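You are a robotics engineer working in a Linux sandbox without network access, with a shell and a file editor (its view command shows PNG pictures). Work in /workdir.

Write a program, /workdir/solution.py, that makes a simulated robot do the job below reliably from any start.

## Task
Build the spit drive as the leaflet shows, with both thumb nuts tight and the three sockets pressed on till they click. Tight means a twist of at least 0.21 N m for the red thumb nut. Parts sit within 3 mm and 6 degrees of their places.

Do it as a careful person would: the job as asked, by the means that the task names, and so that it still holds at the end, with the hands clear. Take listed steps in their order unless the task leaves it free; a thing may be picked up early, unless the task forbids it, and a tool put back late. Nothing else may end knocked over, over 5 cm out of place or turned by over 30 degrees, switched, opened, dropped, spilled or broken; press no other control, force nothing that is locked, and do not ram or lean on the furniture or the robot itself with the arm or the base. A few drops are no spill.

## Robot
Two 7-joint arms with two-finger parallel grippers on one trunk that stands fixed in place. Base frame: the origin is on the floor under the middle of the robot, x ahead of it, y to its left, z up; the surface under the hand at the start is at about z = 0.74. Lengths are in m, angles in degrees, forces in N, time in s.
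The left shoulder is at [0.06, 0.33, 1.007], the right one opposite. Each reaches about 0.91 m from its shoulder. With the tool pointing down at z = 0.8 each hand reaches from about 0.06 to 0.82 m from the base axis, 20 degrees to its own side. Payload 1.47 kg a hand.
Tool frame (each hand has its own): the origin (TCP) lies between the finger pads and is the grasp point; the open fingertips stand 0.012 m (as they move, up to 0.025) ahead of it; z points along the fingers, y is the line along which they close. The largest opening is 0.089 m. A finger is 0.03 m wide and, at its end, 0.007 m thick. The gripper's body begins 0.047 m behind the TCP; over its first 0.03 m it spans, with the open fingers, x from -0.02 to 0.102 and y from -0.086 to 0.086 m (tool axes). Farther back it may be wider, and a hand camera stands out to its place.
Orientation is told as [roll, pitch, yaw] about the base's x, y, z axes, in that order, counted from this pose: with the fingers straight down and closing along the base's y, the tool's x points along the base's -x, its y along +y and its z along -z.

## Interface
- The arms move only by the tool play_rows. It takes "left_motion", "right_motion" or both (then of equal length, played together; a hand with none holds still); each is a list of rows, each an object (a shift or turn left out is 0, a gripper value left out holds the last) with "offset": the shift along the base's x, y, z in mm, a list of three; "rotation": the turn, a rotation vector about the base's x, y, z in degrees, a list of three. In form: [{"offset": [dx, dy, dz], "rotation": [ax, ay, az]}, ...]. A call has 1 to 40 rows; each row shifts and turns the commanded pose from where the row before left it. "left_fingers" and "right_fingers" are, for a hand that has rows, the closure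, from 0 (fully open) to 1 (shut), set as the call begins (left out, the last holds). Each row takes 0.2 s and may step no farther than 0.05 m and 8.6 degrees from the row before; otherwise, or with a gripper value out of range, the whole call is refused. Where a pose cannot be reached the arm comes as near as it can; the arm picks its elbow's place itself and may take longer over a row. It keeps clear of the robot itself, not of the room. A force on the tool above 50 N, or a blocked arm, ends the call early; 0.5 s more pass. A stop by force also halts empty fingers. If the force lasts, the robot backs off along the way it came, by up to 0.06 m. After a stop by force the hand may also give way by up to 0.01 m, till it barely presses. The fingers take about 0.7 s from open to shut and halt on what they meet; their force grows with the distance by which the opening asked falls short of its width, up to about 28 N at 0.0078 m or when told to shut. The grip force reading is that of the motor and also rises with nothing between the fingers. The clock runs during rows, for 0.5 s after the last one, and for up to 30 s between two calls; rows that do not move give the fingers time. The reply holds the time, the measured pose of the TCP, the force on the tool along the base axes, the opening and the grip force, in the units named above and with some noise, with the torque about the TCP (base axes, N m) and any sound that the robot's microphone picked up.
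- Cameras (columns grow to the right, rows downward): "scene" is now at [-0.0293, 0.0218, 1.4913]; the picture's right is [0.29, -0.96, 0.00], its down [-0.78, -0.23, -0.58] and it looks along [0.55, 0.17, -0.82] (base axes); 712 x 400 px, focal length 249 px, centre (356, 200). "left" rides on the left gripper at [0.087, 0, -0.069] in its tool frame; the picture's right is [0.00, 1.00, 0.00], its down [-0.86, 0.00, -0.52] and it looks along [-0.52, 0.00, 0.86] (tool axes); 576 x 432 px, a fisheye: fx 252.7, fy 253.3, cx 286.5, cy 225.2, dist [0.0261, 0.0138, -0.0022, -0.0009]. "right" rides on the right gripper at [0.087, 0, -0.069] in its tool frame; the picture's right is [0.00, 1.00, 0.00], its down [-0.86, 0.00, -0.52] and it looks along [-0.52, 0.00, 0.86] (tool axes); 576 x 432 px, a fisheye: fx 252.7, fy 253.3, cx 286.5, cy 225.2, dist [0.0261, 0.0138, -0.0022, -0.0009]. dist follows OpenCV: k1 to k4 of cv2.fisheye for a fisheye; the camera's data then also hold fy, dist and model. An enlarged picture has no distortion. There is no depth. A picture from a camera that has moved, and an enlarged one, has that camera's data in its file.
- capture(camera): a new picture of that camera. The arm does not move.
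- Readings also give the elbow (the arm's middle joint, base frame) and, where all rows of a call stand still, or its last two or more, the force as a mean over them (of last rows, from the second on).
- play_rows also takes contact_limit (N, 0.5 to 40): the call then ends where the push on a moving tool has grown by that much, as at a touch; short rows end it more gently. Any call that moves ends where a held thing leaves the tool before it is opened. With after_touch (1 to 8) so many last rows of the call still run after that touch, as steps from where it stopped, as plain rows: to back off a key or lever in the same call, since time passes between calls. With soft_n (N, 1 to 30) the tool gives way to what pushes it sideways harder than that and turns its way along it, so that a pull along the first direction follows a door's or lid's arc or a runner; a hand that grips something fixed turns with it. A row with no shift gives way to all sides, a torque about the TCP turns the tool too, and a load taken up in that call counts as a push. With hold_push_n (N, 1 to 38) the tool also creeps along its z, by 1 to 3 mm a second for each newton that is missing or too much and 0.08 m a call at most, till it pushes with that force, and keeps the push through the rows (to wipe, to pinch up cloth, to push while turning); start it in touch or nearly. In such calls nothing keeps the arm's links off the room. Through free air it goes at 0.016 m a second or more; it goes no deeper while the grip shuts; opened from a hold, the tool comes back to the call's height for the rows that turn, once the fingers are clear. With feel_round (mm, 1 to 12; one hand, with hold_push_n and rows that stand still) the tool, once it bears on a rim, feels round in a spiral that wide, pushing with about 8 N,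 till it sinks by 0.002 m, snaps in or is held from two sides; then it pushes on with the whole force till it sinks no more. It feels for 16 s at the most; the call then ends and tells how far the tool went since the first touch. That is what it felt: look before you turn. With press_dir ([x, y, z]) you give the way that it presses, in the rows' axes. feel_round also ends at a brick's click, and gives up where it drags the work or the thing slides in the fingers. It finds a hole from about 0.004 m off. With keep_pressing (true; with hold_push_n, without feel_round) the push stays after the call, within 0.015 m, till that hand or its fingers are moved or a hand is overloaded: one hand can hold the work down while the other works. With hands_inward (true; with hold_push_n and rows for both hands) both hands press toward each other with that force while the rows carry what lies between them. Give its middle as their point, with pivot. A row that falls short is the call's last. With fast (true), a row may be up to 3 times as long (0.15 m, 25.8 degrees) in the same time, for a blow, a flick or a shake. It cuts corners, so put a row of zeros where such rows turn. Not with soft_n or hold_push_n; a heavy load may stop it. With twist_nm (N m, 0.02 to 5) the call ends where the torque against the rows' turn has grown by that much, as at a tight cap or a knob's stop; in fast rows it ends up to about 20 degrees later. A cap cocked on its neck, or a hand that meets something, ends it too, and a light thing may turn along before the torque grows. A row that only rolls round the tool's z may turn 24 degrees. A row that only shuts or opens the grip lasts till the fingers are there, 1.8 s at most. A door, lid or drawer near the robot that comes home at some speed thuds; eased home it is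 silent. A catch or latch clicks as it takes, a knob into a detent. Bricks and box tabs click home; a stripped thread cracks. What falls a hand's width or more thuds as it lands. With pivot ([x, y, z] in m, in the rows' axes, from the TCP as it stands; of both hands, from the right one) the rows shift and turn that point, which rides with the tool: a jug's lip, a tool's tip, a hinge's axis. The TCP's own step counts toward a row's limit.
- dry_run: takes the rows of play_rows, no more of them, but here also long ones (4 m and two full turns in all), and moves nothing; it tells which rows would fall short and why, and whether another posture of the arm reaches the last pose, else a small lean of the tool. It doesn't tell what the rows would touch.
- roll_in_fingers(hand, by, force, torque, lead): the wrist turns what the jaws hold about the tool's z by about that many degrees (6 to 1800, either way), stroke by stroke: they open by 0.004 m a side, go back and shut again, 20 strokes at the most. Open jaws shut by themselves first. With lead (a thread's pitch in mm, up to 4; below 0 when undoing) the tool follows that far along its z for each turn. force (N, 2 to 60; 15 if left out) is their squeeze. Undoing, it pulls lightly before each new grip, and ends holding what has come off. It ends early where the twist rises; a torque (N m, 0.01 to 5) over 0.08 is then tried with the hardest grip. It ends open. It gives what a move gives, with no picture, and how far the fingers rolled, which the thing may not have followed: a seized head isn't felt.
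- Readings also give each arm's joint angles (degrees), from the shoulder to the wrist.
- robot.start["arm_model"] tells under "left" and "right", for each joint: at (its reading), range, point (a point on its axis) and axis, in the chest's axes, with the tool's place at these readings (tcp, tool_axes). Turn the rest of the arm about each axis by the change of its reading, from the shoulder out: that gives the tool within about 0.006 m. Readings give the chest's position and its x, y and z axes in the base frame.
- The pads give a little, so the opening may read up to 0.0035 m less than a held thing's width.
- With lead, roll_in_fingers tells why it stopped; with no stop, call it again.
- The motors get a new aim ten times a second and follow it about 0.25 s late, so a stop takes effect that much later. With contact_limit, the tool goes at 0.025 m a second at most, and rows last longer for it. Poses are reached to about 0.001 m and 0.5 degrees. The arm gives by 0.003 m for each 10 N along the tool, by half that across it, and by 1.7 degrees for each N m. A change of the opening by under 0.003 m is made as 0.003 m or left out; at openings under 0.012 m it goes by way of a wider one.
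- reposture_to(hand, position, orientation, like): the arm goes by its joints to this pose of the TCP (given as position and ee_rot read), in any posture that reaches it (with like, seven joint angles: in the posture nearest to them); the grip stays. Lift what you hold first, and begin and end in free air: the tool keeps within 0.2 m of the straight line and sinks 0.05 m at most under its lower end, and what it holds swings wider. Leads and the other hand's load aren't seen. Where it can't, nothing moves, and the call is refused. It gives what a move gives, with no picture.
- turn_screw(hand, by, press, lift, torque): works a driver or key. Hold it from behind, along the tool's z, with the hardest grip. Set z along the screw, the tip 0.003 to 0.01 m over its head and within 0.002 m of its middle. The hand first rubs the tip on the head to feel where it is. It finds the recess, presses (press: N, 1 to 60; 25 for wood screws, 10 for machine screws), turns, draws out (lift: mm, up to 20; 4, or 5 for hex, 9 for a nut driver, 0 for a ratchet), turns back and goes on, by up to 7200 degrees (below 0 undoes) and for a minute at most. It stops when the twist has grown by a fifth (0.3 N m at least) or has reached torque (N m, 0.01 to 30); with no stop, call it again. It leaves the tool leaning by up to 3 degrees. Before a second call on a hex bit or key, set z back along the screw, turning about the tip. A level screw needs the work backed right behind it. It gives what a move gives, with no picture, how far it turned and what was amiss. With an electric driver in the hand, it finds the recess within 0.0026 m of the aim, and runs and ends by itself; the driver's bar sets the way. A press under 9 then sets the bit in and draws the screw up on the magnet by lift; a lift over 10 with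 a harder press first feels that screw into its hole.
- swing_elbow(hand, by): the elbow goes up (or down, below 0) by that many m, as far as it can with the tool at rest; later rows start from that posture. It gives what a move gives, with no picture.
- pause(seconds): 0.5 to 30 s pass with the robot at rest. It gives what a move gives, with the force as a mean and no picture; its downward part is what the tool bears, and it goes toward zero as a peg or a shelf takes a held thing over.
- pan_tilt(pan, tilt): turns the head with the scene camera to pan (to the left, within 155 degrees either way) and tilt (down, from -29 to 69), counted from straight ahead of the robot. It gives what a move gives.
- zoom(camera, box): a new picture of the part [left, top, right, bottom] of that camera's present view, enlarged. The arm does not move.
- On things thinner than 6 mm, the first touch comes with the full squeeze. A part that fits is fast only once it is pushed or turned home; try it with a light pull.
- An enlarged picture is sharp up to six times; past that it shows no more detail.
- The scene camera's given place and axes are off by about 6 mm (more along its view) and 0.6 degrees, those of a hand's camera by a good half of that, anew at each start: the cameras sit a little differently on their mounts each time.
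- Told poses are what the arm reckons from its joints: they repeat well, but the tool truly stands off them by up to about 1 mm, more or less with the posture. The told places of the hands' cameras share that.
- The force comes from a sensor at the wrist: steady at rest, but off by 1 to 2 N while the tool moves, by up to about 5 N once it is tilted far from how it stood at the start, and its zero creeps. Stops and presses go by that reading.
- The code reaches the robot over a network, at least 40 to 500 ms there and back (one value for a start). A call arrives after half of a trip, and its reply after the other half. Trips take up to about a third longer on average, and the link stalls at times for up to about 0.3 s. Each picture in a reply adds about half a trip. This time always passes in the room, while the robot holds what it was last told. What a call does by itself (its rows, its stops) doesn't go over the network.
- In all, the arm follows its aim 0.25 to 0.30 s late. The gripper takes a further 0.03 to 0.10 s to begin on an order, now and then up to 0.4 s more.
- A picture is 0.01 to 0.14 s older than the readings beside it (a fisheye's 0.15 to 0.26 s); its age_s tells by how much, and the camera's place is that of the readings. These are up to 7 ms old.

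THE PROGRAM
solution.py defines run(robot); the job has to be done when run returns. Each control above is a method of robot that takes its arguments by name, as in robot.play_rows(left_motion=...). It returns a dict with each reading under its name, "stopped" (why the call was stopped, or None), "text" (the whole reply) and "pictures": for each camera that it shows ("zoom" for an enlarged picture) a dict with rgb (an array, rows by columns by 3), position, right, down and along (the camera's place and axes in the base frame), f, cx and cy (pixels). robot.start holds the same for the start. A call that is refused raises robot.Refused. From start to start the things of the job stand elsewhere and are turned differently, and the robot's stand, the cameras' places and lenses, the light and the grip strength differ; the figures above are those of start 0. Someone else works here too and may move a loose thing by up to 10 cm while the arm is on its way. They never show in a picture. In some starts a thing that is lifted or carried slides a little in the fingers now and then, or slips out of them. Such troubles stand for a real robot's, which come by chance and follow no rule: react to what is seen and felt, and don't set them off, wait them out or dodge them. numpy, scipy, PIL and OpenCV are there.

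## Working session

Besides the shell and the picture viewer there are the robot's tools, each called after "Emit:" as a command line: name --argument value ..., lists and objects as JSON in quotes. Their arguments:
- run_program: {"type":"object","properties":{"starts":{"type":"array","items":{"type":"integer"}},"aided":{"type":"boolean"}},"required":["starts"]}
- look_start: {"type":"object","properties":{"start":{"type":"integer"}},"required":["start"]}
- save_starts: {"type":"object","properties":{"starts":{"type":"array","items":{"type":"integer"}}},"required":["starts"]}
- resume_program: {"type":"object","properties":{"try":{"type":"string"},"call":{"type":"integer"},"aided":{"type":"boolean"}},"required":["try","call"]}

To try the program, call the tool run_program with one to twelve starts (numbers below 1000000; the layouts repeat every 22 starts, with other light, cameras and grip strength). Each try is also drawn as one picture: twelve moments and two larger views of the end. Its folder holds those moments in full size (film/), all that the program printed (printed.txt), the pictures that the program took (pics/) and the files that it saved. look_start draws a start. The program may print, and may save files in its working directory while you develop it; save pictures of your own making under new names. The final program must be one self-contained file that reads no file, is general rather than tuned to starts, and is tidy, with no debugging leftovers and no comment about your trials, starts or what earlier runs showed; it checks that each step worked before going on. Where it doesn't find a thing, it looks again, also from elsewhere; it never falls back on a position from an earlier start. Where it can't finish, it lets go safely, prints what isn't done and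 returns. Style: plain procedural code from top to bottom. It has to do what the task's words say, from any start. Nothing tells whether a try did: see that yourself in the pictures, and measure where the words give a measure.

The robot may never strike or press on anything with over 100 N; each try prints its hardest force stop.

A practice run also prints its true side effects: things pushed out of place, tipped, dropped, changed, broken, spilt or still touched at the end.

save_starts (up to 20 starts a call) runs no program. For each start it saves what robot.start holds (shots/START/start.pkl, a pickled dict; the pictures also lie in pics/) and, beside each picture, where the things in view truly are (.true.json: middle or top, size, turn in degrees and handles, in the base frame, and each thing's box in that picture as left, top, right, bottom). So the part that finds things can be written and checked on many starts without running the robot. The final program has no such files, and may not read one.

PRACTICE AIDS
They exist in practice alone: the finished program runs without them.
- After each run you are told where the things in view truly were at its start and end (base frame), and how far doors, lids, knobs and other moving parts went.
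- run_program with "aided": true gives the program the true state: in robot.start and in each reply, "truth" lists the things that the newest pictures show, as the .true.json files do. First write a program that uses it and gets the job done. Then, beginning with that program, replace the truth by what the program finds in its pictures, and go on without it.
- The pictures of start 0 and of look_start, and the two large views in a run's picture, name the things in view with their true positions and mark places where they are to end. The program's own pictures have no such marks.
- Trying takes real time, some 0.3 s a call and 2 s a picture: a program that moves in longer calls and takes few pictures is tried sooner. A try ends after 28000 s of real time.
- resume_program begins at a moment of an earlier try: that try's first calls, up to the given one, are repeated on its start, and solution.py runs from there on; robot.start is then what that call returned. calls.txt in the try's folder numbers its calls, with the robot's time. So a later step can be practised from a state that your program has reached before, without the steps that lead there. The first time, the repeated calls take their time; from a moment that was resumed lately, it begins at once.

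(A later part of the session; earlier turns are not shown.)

```bash
cd /workdir/dev; cat p6_find.py p6b_stray.py
```

```text
# ---------------------------------------------------------------- finding things

def new_part(kind, foot, yaw, quality=1.0, doubtful=False):
    """A part is loose till it has a post, and fast once it is screwed or pressed down where it needs that.

    It is doubtful where it may have fallen and landed the wrong way up.
    """
    return SimpleNamespace(kind=kind, foot=foot, yaw=yaw, quality=quality, doubtful=doubtful, post=None, fast=False)


def colours_round(view, middles, radius):
    """The median red, green and blue on level circles."""
    pixels = project(view, middles[..., None, :] + ring(radius / MM, 0, count=24)[:, :3])
    pixels = np.clip(pixels.round().astype(int), 0, np.array(view.rgb.shape[1::-1]) - 1)
    return np.median(view.rgb[pixels[..., 1], pixels[..., 0]], axis=-2).T + 1


def has_colour(view, kind, middles, share):
    """Whether the picture has that kind's colour round these points, at a share of the kind's radius."""
    red, green, blue = colours_round(view, middles, share * KINDS[kind].radius)
    table = colours_round(view, middles, KINDS[kind].radius + 0.035)[1]
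    if kind == "brass gear":
        return blue < 0.66 * green
    if kind == "thumb nut":
        return (green < 0.72 * red) & (blue > 0.78 * green)
    dark = (green < 0.72 * table) | (green < 0.55 * np.median(view.rgb[::8, ::8, 1]))
    grey = (green > 0.8 * red) & (blue > 0.64 * red) & (blue < 1.25 * red)
    return grey & (dark if kind == "socket" else green > 0.38 * table)


def rough_outline(kind):
    """The edges of a thing that look the same from all sides and at any yaw."""
    return np.vstack({"brass gear": [ring(35, 8, count=40)],
                      "white gear": [spokes(20.5, 10, 24), ring(9.8, 24, count=12), ring(4.7, 24, count=12)],
                      "thumb nut": [ring(14.7, 17, count=24), ring(4.5, 19, count=12)],
                      "socket": [ring(13.5, 30, count=24), ring(13.5, 2, count=12)],
                      "sleeve": [ring(9.5, 25, count=18), ring(4.7, 26, count=18)]}[kind])


def unhidden(job, heights, eye, points):
    """Whether nothing known is between an eye and these points."""
    rays = points[:, None] + (np.linspace(0.08, 0.9, 110) ** 2)[:, None] * (eye - points)[:, None]
    return in_free_air(job, heights, rays).all(1)


def in_sight(job, view, heights, feet, height):
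    """Whether things of that height could stand at the feet with their tops in the picture."""
    tops = feet + height * UP
    return in_picture(view, tops, 10) & unhidden(job, heights, view.position, tops) & (height_at(heights, feet) < feet[:, 2] + MM)


def spot(job, view, fixed):
    """The loose parts that a picture shows standing on the table."""
    xs, ys = job.base[0] + np.arange(-0.4, 0.4, 2 * MM), job.base[1] + np.arange(-0.66, 0.66, 2 * MM)
    places = grid_of(xs, ys, [TABLE])
    shown = in_picture(view, places + 0.015 * UP, 10)
    found = []
    for kind, least in SPOTTED.items():
        if not free_posts(job, kind) or not shown.any():
            continue
        spec = KINDS[kind]
        scores = np.zeros(len(places), np.float32)
        scores[shown] = edge_scores(view, rough_outline(kind), places[shown], (3.5 if kind == "brass gear" else 1.2) * MM)
        highest = cv2.dilate(scores.reshape(len(xs), len(ys)), np.ones((15, 15))).ravel()
        peaks = np.flatnonzero((scores == highest) & (scores > 0.3))
        peaks = places[peaks[np.argsort(-scores[peaks])][:60]]
        for place in peaks[in_sight(job, view, fixed, peaks, spec.face)][:10]:
            if any(distance(place, other.foot) < KINDS[other.kind].radius + 6 * MM for other in found):
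                continue
            pose, quality = fit_upright(view, kind, place, 5 * MM)
            if quality > least and has_colour(view, kind, pose[:3] + spec.face * UP, 0.58 if kind in TEETH else 0.76):
                found.append(new_part(kind, pose[:3], pose[3], quality, job.upset))
    return found


def loose(job, kind):
    return [part for part in job.parts if part.kind == kind and part.post is None]


def free_posts(job, kind):
    taken = [part.post for part in job.parts if part.kind == kind]
    return [post for post in KINDS[kind].posts if post not in taken]


def missing(job, kind):
    return len(loose(job, kind)) < len(free_posts(job, kind))


def untried(job, point):
    """Whether no close look at this place has been in vain."""
    return all(distance(point, other) > 0.02 for other in job.cleared)


def notice(job, view):
    """Bring the list of loose parts up to date with a picture."""
    fixed = widened(height_map(job, [part for part in job.parts if part.post is not None or part.kind == "bar"]), 4 * MM)
    found = spot(job, view, fixed)
    for kind in SPOTTED:
        known = loose(job, kind)
        for part in known:
            if in_sight(job, view, fixed, part.foot[None], KINDS[kind].height)[0]:
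                part.quality *= 0.6
        for new in (part for part in found if part.kind == kind):
            old = next((part for part in known if distance(part.foot, new.foot) < 0.018), None)
            if old:
                vars(old).update(foot=new.foot, yaw=new.yaw, quality=new.quality)
            elif untried(job, new.foot):
                job.parts.append(new)
        wanted = len(free_posts(job, kind)) - bool(job.held and job.held.part.kind == kind)
        for part in sorted(loose(job, kind), key=lambda part: -part.quality)[wanted:]:
            forget(job, part)
    job.ground += [part.foot[:2] for part in found if part.quality > 0.7]


def forget(job, part):
    job.parts = [other for other in job.parts if other is not part]


def lose(job, part):
    forget(job, part)
    job.lost[part.kind] = part.foot


def view_from_above(job, point, hand, turn=0.0):
    """A wide look down at the table round a point."""
    pose = vantage(job, hand, point, 1.03, turn - outward(job, hand, point) / 2, 22)
    travel(job, hand, pose, opening=FULL_OPEN, rest=2)
    return look(job, hand, np.r_[pose[:2] + 0.08 * toward(pose[3]), TABLE], 0.3)


def overview(job, hand, point, radius):
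    """A wide look at a point from high over all that stands on the table."""
    if job.busy != hand or not is_high(job, hand):
        park(job)
    job.busy, place = hand, np.array([max(point[0] - 0.22, 0.38), point[1]])
    tilt = np.interp(point[0], [0.45, 0.75], [22, 40])
    move(job, hand, vantage(job, hand, place, max(point[2] + 0.34, HIGH), -outward(job, hand, place), tilt),
         opening=FULL_OPEN, rest=2)
    return look(job, hand, point, radius)


def find_fixture(job, kind, place, z, least, looks=5):
    """Find the leaflet, the base's deck, the bar or its rest round a likely place; returns x, y and yaw.

    It is sought strip by strip, so that the table's strong edge doesn't hide a faint one. The height is
    left free, since the camera may stand nearer or farther than told.
    """
    outline, middle = outline_of(kind, 180), 0.1 * (kind == "leaflet") * UP
    turn, along, step = (8, 0.13, 3 * MM) if kind == "deck" else (32, 0.012, 5 * MM)
    for aside in (0, 0.15, -0.15, 0.3, -0.3)[:looks]:
        x, y = place[0], place[1] + aside
        view = overview(job, "left", [x, y, z] + middle, 0.38)
        strips = [fit(view, outline, [x + ahead, y, z, 90, 0], [0.015, 0.22, 0, turn, 0], step, step)[0]
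                  for ahead in np.linspace(-0.15, 0.15, 11)]
        rough, _ = max((fit(view, outline, pose, [0.006, 0.006, 0.015, 2, 0], 3 * MM, MM) for pose in strips),
                       key=lambda found: found[1])
        view = look(job, "left", rough[:3] + middle, 0.25)
        pose, quality = fit(view, outline, rough, [0.012, along, 0.012, 2, 0], 3 * MM, 0.5 * MM)
        note("fixture", kind, rough[:4] * [1000, 1000, 1000, 1], pose[:4] * [1000, 1000, 1000, 1], quality)
        if quality > least:
            return pose[[0, 1, 3]]
    raise Trouble(f"the {kind} is not to be seen")


def find_bar(job):
    """Find the bar in front of the base, and return its x, y and yaw."""
    bar = find_fixture(job, "bar", job.base[:2] - (0.14, 0), REST, 0.6)
    job.parts = [part for part in job.parts if part.kind != "bar"] + [new_part("bar", np.r_[bar[:2], REST], bar[2])]
    return bar


def sight_base(job, pictures):
    """Where the base best fits a hand's pictures, which may each be a few millimetres off."""
    xs, ys = np.arange(-0.05, 0.05, 2 * MM), np.arange(-0.07, 0.07, 2 * MM)
    places, yaws = grid_of(job.base[0] + xs, job.base[1] + ys, [DECK]), job.base[2] + np.arange(-2, 3)
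    scores = np.zeros((len(yaws), len(places)))
    for view in (corrected(picture, np.zeros(6)) for picture in pictures):
        outline = outline_of("base", bearing(view.position[:2] - job.base[:2]))
        for index, yaw in enumerate(yaws):
            found = edge_scores(view, placed(outline, yaw), places, MM, 0.8)
            scores[index] += widened(found.reshape(len(xs), len(ys)), 4 * MM).ravel()
    index, place = np.unravel_index(scores.argmax(), scores.shape)
    return np.r_[places[place, :2], yaws[index]]


def adjust(pictures, values, reach, least):
    """Improve [camera error, base pose] by the tops of the posts; returns it, and how many pixels each is off."""
    def tops(values):
        return [post_top(SimpleNamespace(base=values[6:]), post) for post in range(len(POSTS))]

    def misses(values):
        views, places = [corrected(picture, values[:6]) for picture in pictures], tops(values)
        pixels = [project(views[index], places[post]) - pixel for index, post, pixel in sightings]
        return np.r_[np.ravel(pixels), 0.5 * values[:3] / 0.003, 0.5 * values[3:6] / 0.006]

    sightings = []
    for index, view in enumerate(corrected(picture, values[:6]) for picture in pictures):
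        for post, top in enumerate(tops(values)):
            if in_picture(view, top, 30):
                pose, quality = fit_upright(view, "stud" if post in KINDS["sleeve"].posts else "pin", top, reach, 0.7 * MM)
                if quality > least:
                    sightings.append((index, post, project(view, pose[:3])))
    for loss in ("soft_l1", "cauchy"):
        values = least_squares(misses, values, loss=loss, x_scale=[MM] * 8 + [0.2]).x
    return values, np.linalg.norm(misses(values)[:-6].reshape(-1, 2), axis=1)


def fit_posts(job, pictures):
    """The [camera error, base pose] that most sightings of posts agree with, their number, and that of all.

    The pins all look alike, so the base is also tried a pin farther either way.
    """
    base, fits = sight_base(job, pictures), []
    for pins in (0, -1, 1):
        values, _ = adjust(pictures, np.r_[np.zeros(6), base + np.r_[pins * PITCH * toward(base[2]), 0]], 0.012, 0.55)
        values, misses = adjust(pictures, values, 0.004, 0.45)
        fits.append((values, np.sum(misses < 1.5), len(misses)))
    note("calib", len(pictures), (base - job.base) * [1000, 1000, 1], *[(int(f[1]), f[2]) for f in fits], max(fits, key=lambda found: found[1])[0] * 1000)
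    return max(fits, key=lambda found: found[1])


def calibrate(job, hand):
    """See the posts from several sides: that tells both how the hand's camera sits and where the base is."""
    pictures = []
    for post, turn, z in SIGHTS:
        target = post_top(job, 3 + SIDE[hand] * post)
        travel(job, hand, vantage(job, hand, target, z, turn * SIDE[hand]), opening=FULL_OPEN, rest=2)
        pictures.append(look(job, hand, target, 0.11).raw)
        if len(pictures) < 6:
            continue
        values, agreeing, sightings = fit_posts(job, pictures)
        if agreeing >= max(12, 0.6 * sightings):
            job.camera_error[hand], job.bases[hand], job.base = values[:6], values[6:], values[6:]
            return
    raise Trouble(f"the {hand} camera does not make out the base's pins")

# ---------------------------------------------------------------- parts that have fallen
# A stray is a part in any attitude: its middle is that of its widest tier, and its axes turn it about that.

@lru_cache
def solid(kind):
    """Points all over the faces of a part's tiers, about its middle."""
    rings = [ring(radius, z, count=int(radius + 3)) for outer, *ends in KINDS[kind].tiers / MM
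             for z in ends for radius in np.arange(outer, 0, -8)]
    return np.vstack(rings)[:, :3] - KINDS[kind].waist * UP


@lru_cache
def rims(kind, from_above, rough):
    """A part's edges that are there from whatever side it is seen."""
    spec = KINDS[kind]
    pieces = [ring(radius - 0.15, z) for radius, *ends in spec.tiers[kind in TEETH:] / MM for z in ends]
    if kind in TEETH:
        face = 10 * from_above
        blurred = ring(35, face) if kind == "brass gear" else spokes(20.5, face, 36)
        pieces.append(blurred if rough else placed(teeth(kind), 0, (face - 10) * MM * UP))
    if kind == "socket":
        pieces += [ring(6.3, 32) if rough else square_hole(), ring(6.3, 0)] + [ring(13.35, 11)] * (not rough)
    else:
        pieces += [ring(4.6, 0), ring(4.6, spec.height / MM)]
    return np.vstack(pieces)


def stray_outline(kind, axes, eye, rough):
    """The edges of a stray, about its middle, that show from the direction of the eye, evenly spaced as seen."""
    spec, eye = KINDS[kind], eye @ axes / np.linalg.norm(eye)
    sides = [flanks(*tier, bearing(eye)) for tier in spec.tiers[kind in TEETH:] / MM]
    outline = np.vstack([rims(kind, eye[2] > 0, rough)] + sides)
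    rays = outline[:, None, :3] + np.geomspace(MM, 0.06, 16)[:, None] * eye
    off_axis, heights = np.hypot(rays[..., 0], rays[..., 1]), rays[..., 2]
    inside = [(off_axis < 0.96 * radius) & (heights > bottom) & (heights < top) for radius, bottom, top in spec.tiers]
    outline = outline[~np.any(inside, axis=(0, 2))]
    seen = outline[:, :3] @ (turn_z(bearing(eye)) @ turn_y(np.degrees(np.arccos(eye[2]))))[:, :2]
    outline = outline[np.unique((seen / (0.004 if rough else 0.0025)).round() @ [1, 1000], return_index=True)[1]]
    return np.c_[(outline[:, :3] - spec.waist * UP) @ axes.T, outline[:, 3:6] @ axes.T]


def new_hunt(job, kind, views):
    """A search in some pictures; the part rests on top of what is known, or at the base also under its deck."""
    heights = height_map(job, job.parts)
    ground = -widened(-heights, 4 * MM)
    at_base = widened(heights, KINDS[kind].radius) > DECK - MM
    return SimpleNamespace(job=job, kind=kind, views=views, heights=heights,
                           grounds=[(ground, ground > 0), (np.where(ground < DECK - MM, ground, TABLE), at_base)])


def stray_scores(hunt, middles, axes, blur, power, shown=None):
    """How well the pictures show a stray at each of the places; a gear that is seen edge on tells nothing.

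    Rough scores are told which picture shows which place; fine ones leave out the edges that are hidden.
    """
    scores, weights = np.zeros(len(middles)), np.full(len(middles), 0.3)
    for index, view in enumerate(hunt.views):
        eye = view.position - middles.mean(0)
        if hunt.kind in TEETH and abs(eye @ axes[:, 2]) < 0.3 * np.linalg.norm(eye):
            continue
        outline = stray_outline(hunt.kind, axes, eye, shown is not None)
        if shown is None:
            points = outline[:, :3] + middles.mean(0)
            seen = in_picture(view, points, 2) & unhidden(hunt.job, hunt.heights, view.position, points + 2 * MM * UP)
            outline, weight = outline[seen], seen.mean()
        else:
            weight = shown[index]
        if np.any(weight):
            scores, weights = scores + weight * edge_scores(view, outline, middles, blur, power), weights + weight
    return scores / weights


def stray_places(hunt, places):
    """Those of the places that have edges and the right colour and are no known part; and which picture shows which."""
    job, radius = hunt.job, KINDS[hunt.kind].radius
    across, back, _ = ((places - np.r_[job.leaflet[:2], 0]) @ turn_z(job.leaflet[2])).T
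    places = places[(abs(across) > LEAFLET_HALF) | (back > -0.01)]
    shown, likely = np.zeros((2, len(hunt.views), len(places)), bool)
    for index, view in enumerate(hunt.views):
        shown[index] = in_picture(view, places, 8)
        rays = (places - view.position) / np.linalg.norm(places - view.position, axis=1)[:, None]
        for part in (part for part in job.parts if part.kind != "bar"):
            for size, bottom, top in KINDS[part.kind].tiers[part.kind in TEETH and part.kind != hunt.kind:]:
                off_ray = np.cross(rays, part.foot + (bottom + top) / 2 * UP - view.position)
                shown[index] &= np.linalg.norm(off_ray, axis=1) > size + 4 * MM
        if shown[index].any():
            pixels = project(view, places[:, None] + ring(0.8 * radius / MM, 0)[:, :3]).astype(np.float32)
            edges = np.linalg.norm(cv2.remap(edge_field(view, 1, 1.0), pixels, None, cv2.INTER_NEAREST), axis=2)
            likely[index] = shown[index] & (edges.mean(1) > 0.25) & has_colour(view, hunt.kind, places, 0.5)
    places, shown, likely = places[likely.any(0)], shown[:, likely.any(0)], likely[:, likely.any(0)]
    shown &= [unhidden(job, hunt.heights, view.position, places) for view in hunt.views]
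    kept = (likely & shown).sum(0) > 0.45 * shown.sum(0)
    return places[kept], shown[:, kept]


def guess_strays(hunt, centre, reach):
    """For each attitude and ground, where near a point a resting part best fits the pictures."""
    kind, guesses = hunt.kind, []
    step = 0.005 if kind == "brass gear" else 0.0025
    spots = centre[:2] + grid_of(*[np.arange(-reach, reach, step)] * 2)
    for ground, where in hunt.grounds:
        places = np.c_[spots, height_at(ground, spots) + 0.012]
        places, shown = stray_places(hunt, places[height_at(where, spots) & in_free_air(hunt.job, hunt.heights, places)])
        uneven = np.ptp(height_at(ground, places[:, None, :2] + solid(kind)[:, :2]), axis=1) > 3 * MM
        for lean in np.arange(0, 91 if kind == "sleeve" else 181, 22.5):
            tried = uneven | (lean in (0, 90, 180) or lean == 135 and kind in TEETH)
            for azimuth in np.linspace(0, 360, 1 + int(19 * toward(lean)[1]), endpoint=False) if tried.any() else []:
                axes = turn_z(azimuth) @ turn_y(lean)
                points, middles = solid(kind) @ axes.T, places[tried]
                middles[:, 2] = (height_at(ground, middles[:, None] + points) - points[:, 2]).max(1)
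                scores = stray_scores(hunt, middles, axes, 0.7 * step - 0.5 * MM, 1.0, shown[:, tried])
                guesses.append(SimpleNamespace(middle=middles[scores.argmax()], axes=axes, ground=ground, quality=scores.max()))
    return sorted(guesses, key=lambda guess: -guess.quality)


def fit_stray(hunt, guess):
    """Improve a guess in all the ways that a part can move; one picture doesn't tell its height."""
    middle, axes, spec = guess.middle, guess.axes, KINDS[hunt.kind]
    ways = grid_of((0, -1, 1), (0, -1, 1), (0, -1, 1) if len(hunt.views) > 1 else [0])
    spins = np.linspace(0, spec.period, 6 if spec.period else 1, endpoint=False)
    for step in MM * np.array([2, 2, 1.5, 1.5, 1, 1, 0.5]):
        leans = Rotation.from_rotvec(grid_of((0, -1, 1), (0, -1, 1), [0]) * 1.5 * step / (spec.radius + 0.006)).as_matrix()
        for turns in ([turn_z(spin) for spin in spins], leans):
            middles = middle + step * ways
            scores = np.array([stray_scores(hunt, middles, axes @ turn, 0.5 * step, 0.8) for turn in turns])
            i, j = np.unravel_index(scores.argmax(), scores.shape)
            middle, axes = middles[j], axes @ turns[i]
        spins = np.unique(np.array([0, -1, 1]) * spec.period * step / 0.012)
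    if hunt.kind == "sleeve" and axes[2, 2] < 0:
        axes = axes @ turn_y(180)
    body = middle + solid(hunt.kind) @ axes.T
    sunk = np.clip((height_at(guess.ground, body) - body[:, 2]).max() - 3 * MM, 0, 4 * MM)
    quality = stray_scores(hunt, middle[None], axes, 0.25 * MM, 1.0)[0] - 0.025 * sunk / MM
    return SimpleNamespace(kind=hunt.kind, middle=middle, axes=axes, quality=quality)


def spot_strays(hunt, centre, reach):
    """The places round a centre where the pictures may show a stray, the likeliest first."""
    tiles = centre[:2] + grid_of(*(np.arange(-half, half + MM, 0.05) for half in reach))
    guesses = [guess for tile in tiles for guess in guess_strays(hunt, tile, 0.025)[:1] if untried(hunt.job, guess.middle)]
    guesses = sorted(guesses, key=lambda guess: -guess.quality)[:8]
    for guess in guesses:
        guess.quality += fit_stray(hunt, guess).quality
    note("hunch", hunt.kind, *[f"{g.quality:.2f}{(g.middle * 1000).round()}" for g in sorted(guesses, key=lambda guess: -guess.quality)[:4]])
    return [guess.middle for guess in sorted(guesses, key=lambda guess: -guess.quality)
            if guess.quality > (0.25 if hunt.kind == "brass gear" else 0.7)]


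def views_round(job, point, away, radius, count):
    """Pictures of a place from several of the sides that have it in sight."""
    hand, heights, views = nearer_hand(job, point), height_map(job, job.parts), []
    camera, camera_turn = job.mount[hand]
    for turn, tilt in SIDES:
        axes = tool_axes(outward(job, hand, point) + turn, tilt)
        place = point - axes @ (camera + camera_turn @ [0, -0.15 * away, away])
        pose = vantage(job, hand, place, max(place[2], HOVER), turn, tilt)
        if len(views) < count and unhidden(job, heights, pose[:3] + axes @ camera, point[None] + 0.004 * UP)[0]:
            with suppress(Trouble):
                travel(job, hand, pose, opening=FULL_OPEN, rest=2)
                views.append(look(job, hand, point, radius))
    return views


def examine(job, kind, point):
    """Look closely at a place from three sides; returns the stray that is there, or None."""
    hunt = new_hunt(job, kind, views_round(job, point, 0.24, KINDS[kind].radius + 0.05, 3))
    strays = [fit_stray(hunt, guess) for guess in guess_strays(hunt, point, 0.03)[:10]] if len(hunt.views) > 1 else []
    stray = max(strays, key=lambda stray: stray.quality, default=None)
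    note("stray", kind, len(hunt.views), *([stray.middle / MM, stray.axes[:, 2], stray.quality] if stray else [0.0]))
    if stray and stray.quality > (0.3 if kind == "brass gear" else 0.47):
        return stray
    job.cleared.append(point)
    return None


def find_stray(job, kind, views, centre, reach, tries):
    """Look closely at the likeliest places in these pictures till a stray is found."""
    for point in spot_strays(new_hunt(job, kind, views), centre, reach)[:tries] if views else []:
        stray = untried(job, point) and examine(job, kind, point)
        if stray:
            return stray
    return None


def search_round(job, kind, point):
    """Look for a part that was lost near a point."""
    centre = np.r_[point[:2], height_at(widened(height_map(job, []), 0.01), point) + 0.012]
    centre[2] = min(centre[2], DECK + 0.05)
    return find_stray(job, kind, views_round(job, centre, 0.34, 0.17, 4), centre, (0.125, 0.125), 3)


def stray_grips(job, stray):
    """Ways to grip a stray, with their costs: best across its axis, with room to tilt it upright, or else any way."""
    spec, axis = KINDS[stray.kind], stray.axes[:, 2]
    by_hub = stray.kind in TEETH and axis[2] > 0.5
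    radius, bottom, top = spec.tiers[1] if by_hub else max(spec.tiers, key=lambda tier: tier[0])
    foot, body = stray.middle - spec.waist * axis, stray.middle + solid(stray.kind) @ stray.axes.T
    contact, wide = foot + (bottom + top) / 2 * axis, widened(height_map(job, job.parts, stray.middle), 3 * MM)
    asides, depths = grid_of(MM * np.arange(-15, 16, 5), (0.012, 0.007, 0.004, 0.001)).T
    for head, play in grid_of(bearing(axis) + np.arange(0, 360, 15), (2 * PLAY, 0.8 * PLAY)):
        skew = min(abs(axis[:2] @ toward(head + 90)), 1)
        width = 2 * radius * np.sqrt(1 - skew ** 2) + (top - bottom) * skew
        opening = min(width + play, FULL_OPEN)
        points = gripper_points(opening) + (tip_depth(width) - tip_depth(opening)) * UP
        for tilt in range(LEANS[0], 71, 10):
            axes = tool_axes(head, tilt)
            places = contact - np.c_[asides, 0 * asides, tip_depth(width) - depths] @ axes.T
            skins = places[:, None] + points @ axes.T
            free = in_free_air(job, wide, skins - 1.5 * MM * UP, 3 * MM).all(1)
            if by_hub:
                free &= ((skins - foot) @ axis).min(1) > bottom + 2 * MM
            lean = wrap(np.degrees(np.arctan2(axis[:2] @ toward(head), axis[2])), 180.1 if stray.kind == "sleeve" else 360)
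            last = np.clip(tilt + lean, *LEANS) if skew < 0.27 else 0
            up = axes @ tool_axes(head, last)[2]
            for index in np.flatnonzero(free):
                lowest = min((body @ up).min(), (skins[index] @ up).min())
                cost = (abs(tilt + lean - last) + 40 * skew if skew < 0.27 else 130 + 60 * (skew < 0.96)) + 40 * (tilt > LEANS[1])
                cost += 0.15 * (abs(tilt) + abs(last)) + (
                    3 * ((body @ up).min() - lowest) + 1.5 * abs(asides[index]) - 2 * depths[index] - play) / MM
                yield SimpleNamespace(cost=cost, take=np.r_[places[index], head, tilt], opening=opening, skew=skew,
                                      turn=last - tilt, foot=stray.middle + (lowest - stray.middle @ up) * up)


def plan_rescue(job, stray):
    """The best grip on a stray that a hand can come to, from above or else along its fingers."""
    wide, plans = widened(height_map(job, job.parts, stray.middle), 2 * MM), []
    for grip in stray_grips(job, stray):
        for hand in HANDS:
            out = outward(job, hand, stray.middle)
            wrist = wrap(grip.take[3] - out)
            take = np.r_[grip.take[:3], out + wrist, grip.take[4]]
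            if abs(wrist) < WRIST_RANGE + 8:
                plans.append(SimpleNamespace(**{**vars(grip), "cost": grip.cost + 0.06 * abs(wrist), "take": take, "hand": hand}))
    for plan in sorted(plans, key=lambda plan: plan.cost):
        axes, points = tool_axes(*plan.take[3:]), gripper_points(plan.opening)
        if max(stretch(job, plan.hand, pose) for pose in (plan.take, hovering(plan.take))) > FULL_STRETCH:
            continue
        skin = np.vstack([plan.take[:3] + points @ axes.T, stray.middle + 4 * MM * UP + 0.8 * solid(stray.kind) @ stray.axes.T])
        for way in (0.01 * UP, -0.09 * axes[:, 2]):
            path = skin + np.linspace(0.2, 1, 9)[:, None, None] * way
            if in_free_air(job, wide, path, 2 * MM).all() and (path[-1, :, 2] > height_at(wide, path[-1])).all():
                plan.before = plan.take + np.r_[way, 0, 0]
                return plan
    raise Trouble(f"there is no room to take the fallen {stray.kind}")
```

```bash
cd /workdir; for d in runs/046_*; do echo $d; grep -h "fixture\|EXC" $d/log.txt | cut -c1-160; done
```

```text
runs/046_start10
#5 12s fixture leaflet [775.5    8.5  745.25  87.81] [778.875  10.75  741.5    87.924] 0.92
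#8 16s fixture deck [580.625   4.    797.5    90.315] [579.5     4.    799.     90.315] 0.62
#11 20s fixture bar [496.    -33.75  760.     81.219] [495.625 -34.125 759.25   81.219] 0.88
runs/046_start16
#5 10s fixture leaflet [798.5   55.   739.25  86.3 ] [802.625  59.125 735.5    86.187] 0.95
#8 13s fixture deck [576.625 108.625 792.25   90.   ] [575.875 108.25  793.75   90.157] 0.66
#11 16s fixture bar [492.375  86.75  755.5    85.939] [492.     86.    755.125  85.939] 0.90
runs/046_start2
#5 11s fixture leaflet [790.     -5.    740.75   85.017] [793.75   -2.375 737.375  85.017] 0.97
#8 14s fixture deck [571.5   -42.125 796.     90.   ] [571.5   -41.75  796.375  90.   ] 0.76
#11 18s fixture bar [395.75   14.75  757.     78.695] [395.75   15.125 756.625  78.695] 0.96
runs/046_start22
#5 11s fixture leaflet [754.25  109.25  738.5    86.376] [754.25  109.25  738.125  86.489] 0.96
#8 14s fixture deck [572.5  154.25 792.25  90.  ] [571.75  153.875 793.375  90.   ] 0.68
#11 17s fixture bar [432.5   234.625 754.     87.146] [432.125 234.625 754.     87.146] 0.93
runs/046_start26
#5 10s fixture leaflet [677.25  272.25  740.     76.863] [680.25  278.625 737.75   76.523] 0.97
#8 14s fixture deck [473.75  156.375 797.5    90.   ] [474.125 156.375 796.375  90.157] 0.73
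#11 17s fixture bar [301.375 104.375 757.75   95.598] [301.375 104.    758.125  95.762] 0.97
runs/046_start33
#5 10s fixture leaflet [678.5   167.    744.5    84.186] [678.5   167.375 744.5    84.073] 0.97
#8 13s fixture deck [469.75  159.125 800.5    90.   ] [470.5   159.5   799.     90.315] 0.70
#11 16s fixture bar [286.25   98.    760.     91.866] [286.25   98.    760.     91.701] 0.97
runs/046_start54
#5 11s fixture leaflet [775.25   16.75  737.75   87.886] [775.25   16.75  737.     87.886] 0.96
#8 14s fixture deck [576.25    9.25  795.25   90.315] [575.5     9.625 796.     90.315] 0.72
#11 17s fixture bar [491.25  -28.125 758.5    81.219] [490.875 -28.5   757.75   81.054] 0.87
runs/046_start8
#5 12s fixture leaflet [767.    -90.    743.     89.396] [766.625 -89.25  743.     89.169] 0.94
#8 15s fixture deck [570.625   9.75  796.75   90.63 ] [570.25    9.75  797.875  90.472] 0.70
#11 19s fixture bar [482.5   -30.25  760.     89.671] [481.75  -30.625 760.     89.671] 0.92
```

```bash
cd /workdir/dev; sed -n 1,340p p7_work.py
```

```text
# ---------------------------------------------------------------- taking and putting

def grips(job, hand, width):
    return -0.004 < opening_of(job, hand) - width < 0.002 and job.reading[hand + "_finger_force"] > 8


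def check_grip(job, hand):
    if not grips(job, hand, job.held.width):
        kind, job.held, job.upset = job.held.part.kind, None, True
        job.lost[kind] = pose_of(job, hand)[:3]
        job.cleared.clear()
        raise Trouble(f"the {kind} slipped out of the fingers")


def lower(job, hand, goal):
    """Go straight down, quickly through free air and then by feel; returns how far short it ended."""
    points = gripper_points(opening_of(job, hand))
    if job.held:
        points = np.vstack([points, job.held.points])
    wide = widened(np.maximum(height_map(job, job.parts), DECK), 0.015)
    above = np.r_[goal[:2], pose_of(job, hand)[2], goal[3:]]
    free = min(gap_under(wide, points, above) - 0.012, above[2] - goal[2] - 0.012)
    if free > 0.015:
        move(job, hand, raised(above, -free), step=0.03)
    move(job, hand, goal, contact_limit=TOUCH)
    return pose_of(job, hand)[2] - goal[2]


def rise(job, hand):
    pose = pose_of(job, hand)
    if pose[2] < HOVER - 0.004:
        move(job, hand, raised(pose, min(0.01, HOVER - pose[2])), hovering(pose), step=0.03, rest=1)


def measure(job, hand, part):
    """Look at a loose part and what is round it from above, and take its exact place."""
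    view = look(job, hand, part.foot + 0.01 * UP, 0.24 if part.kind == "bar" else 0.125)
    if part.kind == "bar":
        pose, quality = fit(view, outline_of("bar", 0), [*part.foot, part.yaw, 0], [0.02, 0.02, 0.016, 3, 0], 2 * MM)
    else:
        pose, quality = fit_upright(view, part.kind, part.foot, 0.012)
    note("measure", part.kind, (pose[:3] - part.foot) / MM, quality)
    if quality < min(SURE[part.kind], 1 if part.foot[2] < DECK else ON_POST):
        lose(job, part)
        notice(job, view)
        raise Trouble(f"the {part.kind} is not where it was")
    notice(job, view)
    forget(job, part)
    vars(part).update(foot=pose[:3], yaw=pose[3], quality=1.0)
    job.parts.append(part)


def hold(job, hand, part, width, foot, yaw, lean):
    """Note how a part sits in the fingers: it is upright once the hand has tilted on by `lean`."""
    pose, axes = pose_of(job, hand), measured_axes(job, hand)
    tilt, offset = pose[4] + lean, (foot - pose[:3]) @ axes * [1, 0, 1]
    rim = rectangle(*BAR_HALF, 0, 8) if part.kind == "bar" else ring(KINDS[part.kind].radius / MM, 0)
    job.held = SimpleNamespace(part=part, hand=hand, width=width, offset=offset, yaw=yaw - pose[3], tilt=tilt,
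                               points=offset + rim[:, :3] @ tool_axes(0, tilt))


def close_on(job, hand, pose, before, kind, opening):
    """Go down to the pose `before`, from there round a part, and grip it."""
    travel(job, hand, hovering(before), opening=opening)
    blocked = lower(job, hand, before) > 2 * MM
    if not blocked and before is not pose and move(job, hand, pose, contact_limit=TOUCH):
        blocked = np.linalg.norm(pose_of(job, hand)[:3] - pose[:3]) > 3 * MM
        if blocked:
            move(job, hand, before)
    if blocked:
        raise Trouble(f"something is in the fingers' way to the {kind}")
    settle(job, hand, pose)
    set_fingers(job, hand, 0)


def take(job, part, plan):
    hand, width = plan.hand, KINDS[part.kind].width
    close_on(job, hand, plan.take, plan.take, part.kind, width + PLAY)
    if not grips(job, hand, width):
        raise Trouble(f"the fingers did not get the {part.kind}")
    hold(job, hand, part, width, part.foot, pose_of(job, hand)[3] if part.kind == "bar" else part.yaw, 0)
    forget(job, part)


def measure_grip(job, hand):
    """See how the part sits in the fingers now: it may have slid or turned in them."""
    held, pose = job.held, pose_of(job, hand)
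    kind, foot = held.part.kind, pose[:3] + measured_axes(job, hand) @ held.offset
    view = look(job, hand, foot + KINDS[kind].height / 2 * UP, 0.12 if kind == "bar" else KINDS[kind].radius + 0.028)
    turn = 5 if 0 < KINDS[kind].period < 180 else 0
    fits = [fit_held(view, kind, foot, pose[3] + held.yaw, pose[3], [slid, 0.5 * MM, slid, turn, leant])
            for slid, leant in ((0.5 * MM, 0), (1.5 * MM, 30), (13 * MM, 30))]
    seen, yaw, lean, quality = fits[np.argmax([found[3] - 0.08 * freedom for freedom, found in enumerate(fits)])]
    note("grip", kind, (seen - foot) @ turn_z(pose[3]) / MM, yaw - pose[3] - held.yaw, lean, quality, np.array([f[3] for f in fits]))
    if quality < 0.33:
        raise Trouble(f"the {kind} is not to be made out in the fingers")
    if np.linalg.norm(seen - foot) > 2.4 * MM or abs(lean) > 0.5:
        hold(job, hand, held.part, held.width, seen, yaw, lean)
    job.held.yaw = yaw - pose[3]


def pose_for(job, foot, yaw, head):
    """A tool pose, as near that head as there is room, that has the held part upright at a place; or None."""
    held = job.held
    period = KINDS[held.part.kind].period or 6
    heads = head + wrap(yaw - held.yaw - head, period) + period * np.array(sorted(range(-40, 41), key=abs))
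    heads = heads[abs(heads - outward(job, held.hand, foot)) < WRIST_RANGE + 8]
    wide = widened(height_map(job, job.parts, foot), 2 * MM)
    points = gripper_points(held.width + PLAY)
    for head in heads:
        pose = np.r_[foot - tool_axes(head, held.tilt) @ held.offset, head, held.tilt]
        if gap_under(wide, points, pose) > -MM and stretch(job, held.hand, hovering(pose)) < FULL_STRETCH + 0.003:
            return pose
    return None


def let_go(job, hand):
    """Open and rise; the part is known to be where it was left."""
    part, pose = job.held.part, pose_of(job, hand)
    vars(part).update(foot=pose[:3] + measured_axes(job, hand) @ job.held.offset, yaw=pose[3] + job.held.yaw)
    set_fingers(job, hand, job.held.width + PLAY)
    job.held = None
    job.parts.append(part)
    rise(job, hand)


def set_down(job, hand, places, head=None):
    """Stand the held part on the first of these places that the hand gets down to."""
    part, head = job.held.part, pose_of(job, hand)[3] if head is None else head
    yaw = job.rest[2] if part.kind == "bar" else head + job.held.yaw
    goals = (pose_for(job, place, yaw, head) for place in places)
    for _, goal in zip(range(4), (goal for goal in goals if goal is not None)):
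        travel(job, hand, hovering(goal))
        short = lower(job, hand, raised(goal, -0.008))
        check_grip(job, hand)
        if short < 0.018:
            let_go(job, hand)
            part.foot[2] = REST if part.kind == "bar" else TABLE
            return
    raise Trouble(f"there is no place to put the {part.kind} down")


def put_aside(job, hand):
    """Put the held part down: the bar on its rest, another on the nearest free place of the table."""
    if job.held.part.kind == "bar":
        set_down(job, hand, [np.r_[job.rest[:2], REST] - (back, 0, 0) for back in (0, 0.02)])
    else:
        pose = pose_of(job, hand)
        set_down(job, hand, sorted(free_places(job, job.held.part), key=lambda place: distance(place, pose))[::7])


def press(job, hand, force, turns=(0,) * 5, **options):
    """Push straight down with a force, turning by these steps."""
    rows = [{"rotation": [0, 0, turn]} for turn in turns]
    call(job, "play_rows", **{hand + "_motion": rows}, hold_push_n=force, press_dir=[0, 0, -1], **options)


def slide_on(job, hand, kind, goal, entry):
    """Bring the held part down over its post, which it meets `entry` above the goal; returns whether it went.

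    Where it catches, the hand first gives way sideways, then feels round for the hole, then wiggles it.
    """
    def height():
        check_grip(job, hand)
        return pose_of(job, hand)[2] - goal[2]

    above = raised(goal, entry + 3 * MM)
    travel(job, hand, hovering(goal))
    if not move(job, hand, above, contact_limit=TOUCH):
        settle(job, hand, above)
        move(job, hand, raised(goal, -2 * MM), contact_limit=TOUCH)
    note("touch", height() / MM)
    stalls = 0
    while 2 * MM < height() < entry + 6 * MM and stalls < 3:
        before = height()
        at_teeth = kind == "white gear" and before < 13 * MM
        if stalls == 0:
            press(job, hand, 8, soft_n=1)
        elif stalls == 1 and not at_teeth:
            press(job, hand, 8, feel_round=4 if before > entry - 2.5 * MM else 2)
        else:
            twist = 0.2 if kind == "bar" else 2
            press(job, hand, 4 if at_teeth else 8, [twist] * 4 + [-twist] * 8 + [twist] * 4, twist_nm=0.15)
        note("help", stalls, height() / MM)
        stalls = stalls + 1 if height() > before - 1.5 * MM else 0
        if not stalls and height() > MM:
            move(job, hand, raised(pose_of(job, hand), -height() - 2 * MM), contact_limit=TOUCH)
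            note("touch", height() / MM)
    return height() < 2.5 * MM


def height_on_post(job, hand, part, post):
    """Look how high over its seat a part is on a post: inf if it is perched askew, None if it isn't there."""
    spec = KINDS[part.kind]
    seat = np.r_[post_top(job, post)[:2], spec.seat]
    view = look(job, hand, seat + spec.height / 2 * UP, 0.22 if part.kind == "bar" else spec.radius + 0.035)
    outline = outline_of(part.kind, bearing(view.position - seat))
    turn = 1 if part.kind == "bar" else spec.period / 2
    (pose, quality), (perched, perched_quality) = (
        fit(view, outline, [*seat + 0.013 * UP, part.yaw, 0], [aside, aside, 0.016, turn, 0], step)
        for aside, step in ((0.5 * MM, 0.8 * MM), (6 * MM, 1.5 * MM)))
    note("seat", part.kind, (pose[:3] - seat) / MM, wrap(pose[3] - job.base[2], spec.period or 360), quality, (perched[:3] - seat) / MM, perched_quality)
    if perched_quality > (quality + 0.12 if quality > ON_POST else ON_POST) and distance(perched, seat) > 2.5 * MM:
        vars(part).update(foot=perched[:3], yaw=perched[3])
        return np.inf
    if quality < ON_POST:
        return None
    vars(part).update(foot=np.r_[seat[:2], pose[2]], yaw=pose[3])
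    return pose[2] - seat[2]


def hand_over(job, point, opening):
    """Bring the nearer hand over a point, as upright as it reaches."""
    hand = nearer_hand(job, point)
    poses = [np.r_[point[:2], HOVER, outward(job, hand, point), tilt] for tilt in TILTS]
    travel(job, hand, next((pose for pose in poses if stretch(job, hand, pose) <= FULL_STRETCH), poses[0]),
           opening=opening, rest=2)
    return hand


# ---------------------------------------------------------------- the leaflet's steps

def seat_of(job, kind, post):
    """Where a part's foot comes to rest when it is slid on."""
    return np.r_[post_top(job, post)[:2], KINDS[kind].seat + STANDS_OFF.get(kind, 0)]


def brass_beside(job, post, reach):
    return [part for part in job.parts if part.kind == "brass gear" and part.post and abs(part.post - post) <= reach]


def yaw_for(job, kind, post):
    """The brass gears all stand alike, near to a tooth along the base; a white gear turns its gaps to them."""
    neighbours = brass_beside(job, post, 1 if kind == "white gear" else 2)
    turned = wrap(neighbours[0].yaw - job.base[2], 18) if neighbours else 0
    turned += np.mean([wrap(part.yaw - job.base[2] - turned, 18) for part in neighbours] or [0])
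    return job.base[2] + {"brass gear": turned, "white gear": 15 - turned * 20 / 12}.get(kind, 0)


def check_teeth(job, post):
    """Look at the brass gears beside a pin; if no gear could mesh with both, the outer one is to be set anew."""
    gears = sorted(brass_beside(job, post, 1), key=lambda gear: abs(gear.post - 3))
    for gear in gears:
        height_on_post(job, hand_over(job, gear.foot, 0.06), gear, gear.post)
    if abs(wrap(gears[0].yaw - gears[1].yaw, 18)) > 3:
        gears[1].post = None


def push_till_click(job, hand, tip):
    """Push down step by step and ease off again; returns whether it clicked.

    The arm gives under the load, so each step also brings its tip back over the spot and takes out its lean.
    """
    def tip_place():
        return pose_of(job, hand)[:3] + measured_axes(job, hand) @ tip

    spot, axes, zero = tip_place(), measured_axes(job, hand), job.reading[hand + "_force"][2]
    pushed, force, text, stopped = np.zeros(6), 0, "", None
    while not stopped and "snap" not in text and force < FIRM and pushed[2] > -45:
        lean = Rotation.from_matrix(axes @ measured_axes(job, hand).T).as_rotvec(degrees=True)
        step = np.r_[0.6 * (spot - tip_place())[:2] / MM, -3 if force < 12 else -1.5, 0.6 * lean[:2], 0]
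        reply = call(job, "play_rows", **{hand + "_motion": [row_of(step)]})
        pushed, force, text, stopped = pushed + step, reply[hand + "_force"][2] - zero, reply["text"], reply["stopped"]
    if not stopped:
        text += call(job, "play_rows", **{hand + "_motion": [row_of(-pushed / 3)] * 3})["text"]
    note("push", pushed, force, "snap" in text)
    return "snap" in text


def press_home(job, socket):
    """Press a socket down with the fingertips till it clicks, and see that it is home.

    A hand that has to tilt to reach it presses with the fingertips' lower edges, across its middle.
    """
    top, hand = np.r_[socket.foot[:2], KINDS["socket"].seat + KINDS["socket"].height], nearer_hand(job, socket.foot)
    head = outward(job, hand, top)
    for tilt in (0, 8, 13, 18, 24):
        tip = np.array([-0.016 * (tilt > 0), 0, tip_depth(0.012)])
        pose = np.r_[top - tool_axes(head, tilt) @ tip, head, tilt]
        if stretch(job, hand, hovering(pose)) < FULL_STRETCH:
            break
    for _ in range(3):
        travel(job, hand, hovering(pose), opening=0.012)
        settle(job, hand, hovering(pose))
        proud = lower(job, hand, raised(pose, -2 * MM)) - 2 * MM
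        clicked = push_till_click(job, hand, tip)
        note("press", proud / MM, clicked)
        rise(job, hand)
        height = height_on_post(job, hand_over(job, top, 0.06), socket, socket.post)
        if height is None:
            lose(job, socket)
            raise Trouble("the socket came off its spindle")
        if height < (3.5 if clicked else 2) * MM and (clicked or proud < 2 * MM):
            socket.fast = True
            return
    socket.post, socket.doubtful = None, job.upset
    raise Trouble("the socket does not click home")


def tighten(job, nut):
    """Spin a nut down its stud till it takes the torque, and see that it bears on the bar."""
    for torque in (TIGHT, TIGHT, TIGHT - 0.06, TIGHT - 0.06):
        hand = hand_over(job, nut.foot, KINDS[nut.kind].width + PLAY)
        grip = grip_pose(nut.kind, nut.foot, pose_of(job, hand)[3])
        if lower(job, hand, grip) > 2 * MM:
            raise Trouble("something is in the fingers' way to the thumb nut")
        settle(job, hand, grip)
        stopped = None
        for _ in range(6):
            left = pose_of(job, hand)[2] - grip[2] + nut.foot[2] - KINDS[nut.kind].seat + 2 * MM
            if stopped or left < 0.5 * MM:
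                break
            stopped = call(job, "roll_in_fingers", hand=hand, by=float(min(360 * left / LEAD, 1800)), force=15,
                           torque=torque, lead=LEAD / MM)["stopped"]
        rise(job, hand)
        height = height_on_post(job, hand, nut, nut.post)
        if height is None:
            lose(job, nut)
            raise Trouble("the thumb nut came off its stud")
        if stopped and "torque asked" in stopped and height < 3 * MM:
            nut.fast = True
            return
    if not stopped:
        nut.post, nut.doubtful = None, True
    raise Trouble("the thumb nut does not get tight")


def check_post(job, hand, part, post):
    """Look at a part that should be on a post: it counts as placed, as still loose, or as lost."""
    height = height_on_post(job, hand, part, post)
    if height is None:
        forget(job, part)
    elif height < STANDS_OFF.get(part.kind, 0) + 5 * MM:
        part.post, part.fast = post, part.kind not in STANDS_OFF


def rescue(job, stray):
    """Turn a stray as far toward upright as the hand tilts, and put it where there is room to do that again."""
    plan = plan_rescue(job, stray)
    note("rescue", plan.hand, plan.take, plan.before[:3] - plan.take[:3], plan.turn, plan.opening, plan.skew, plan.cost)
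```

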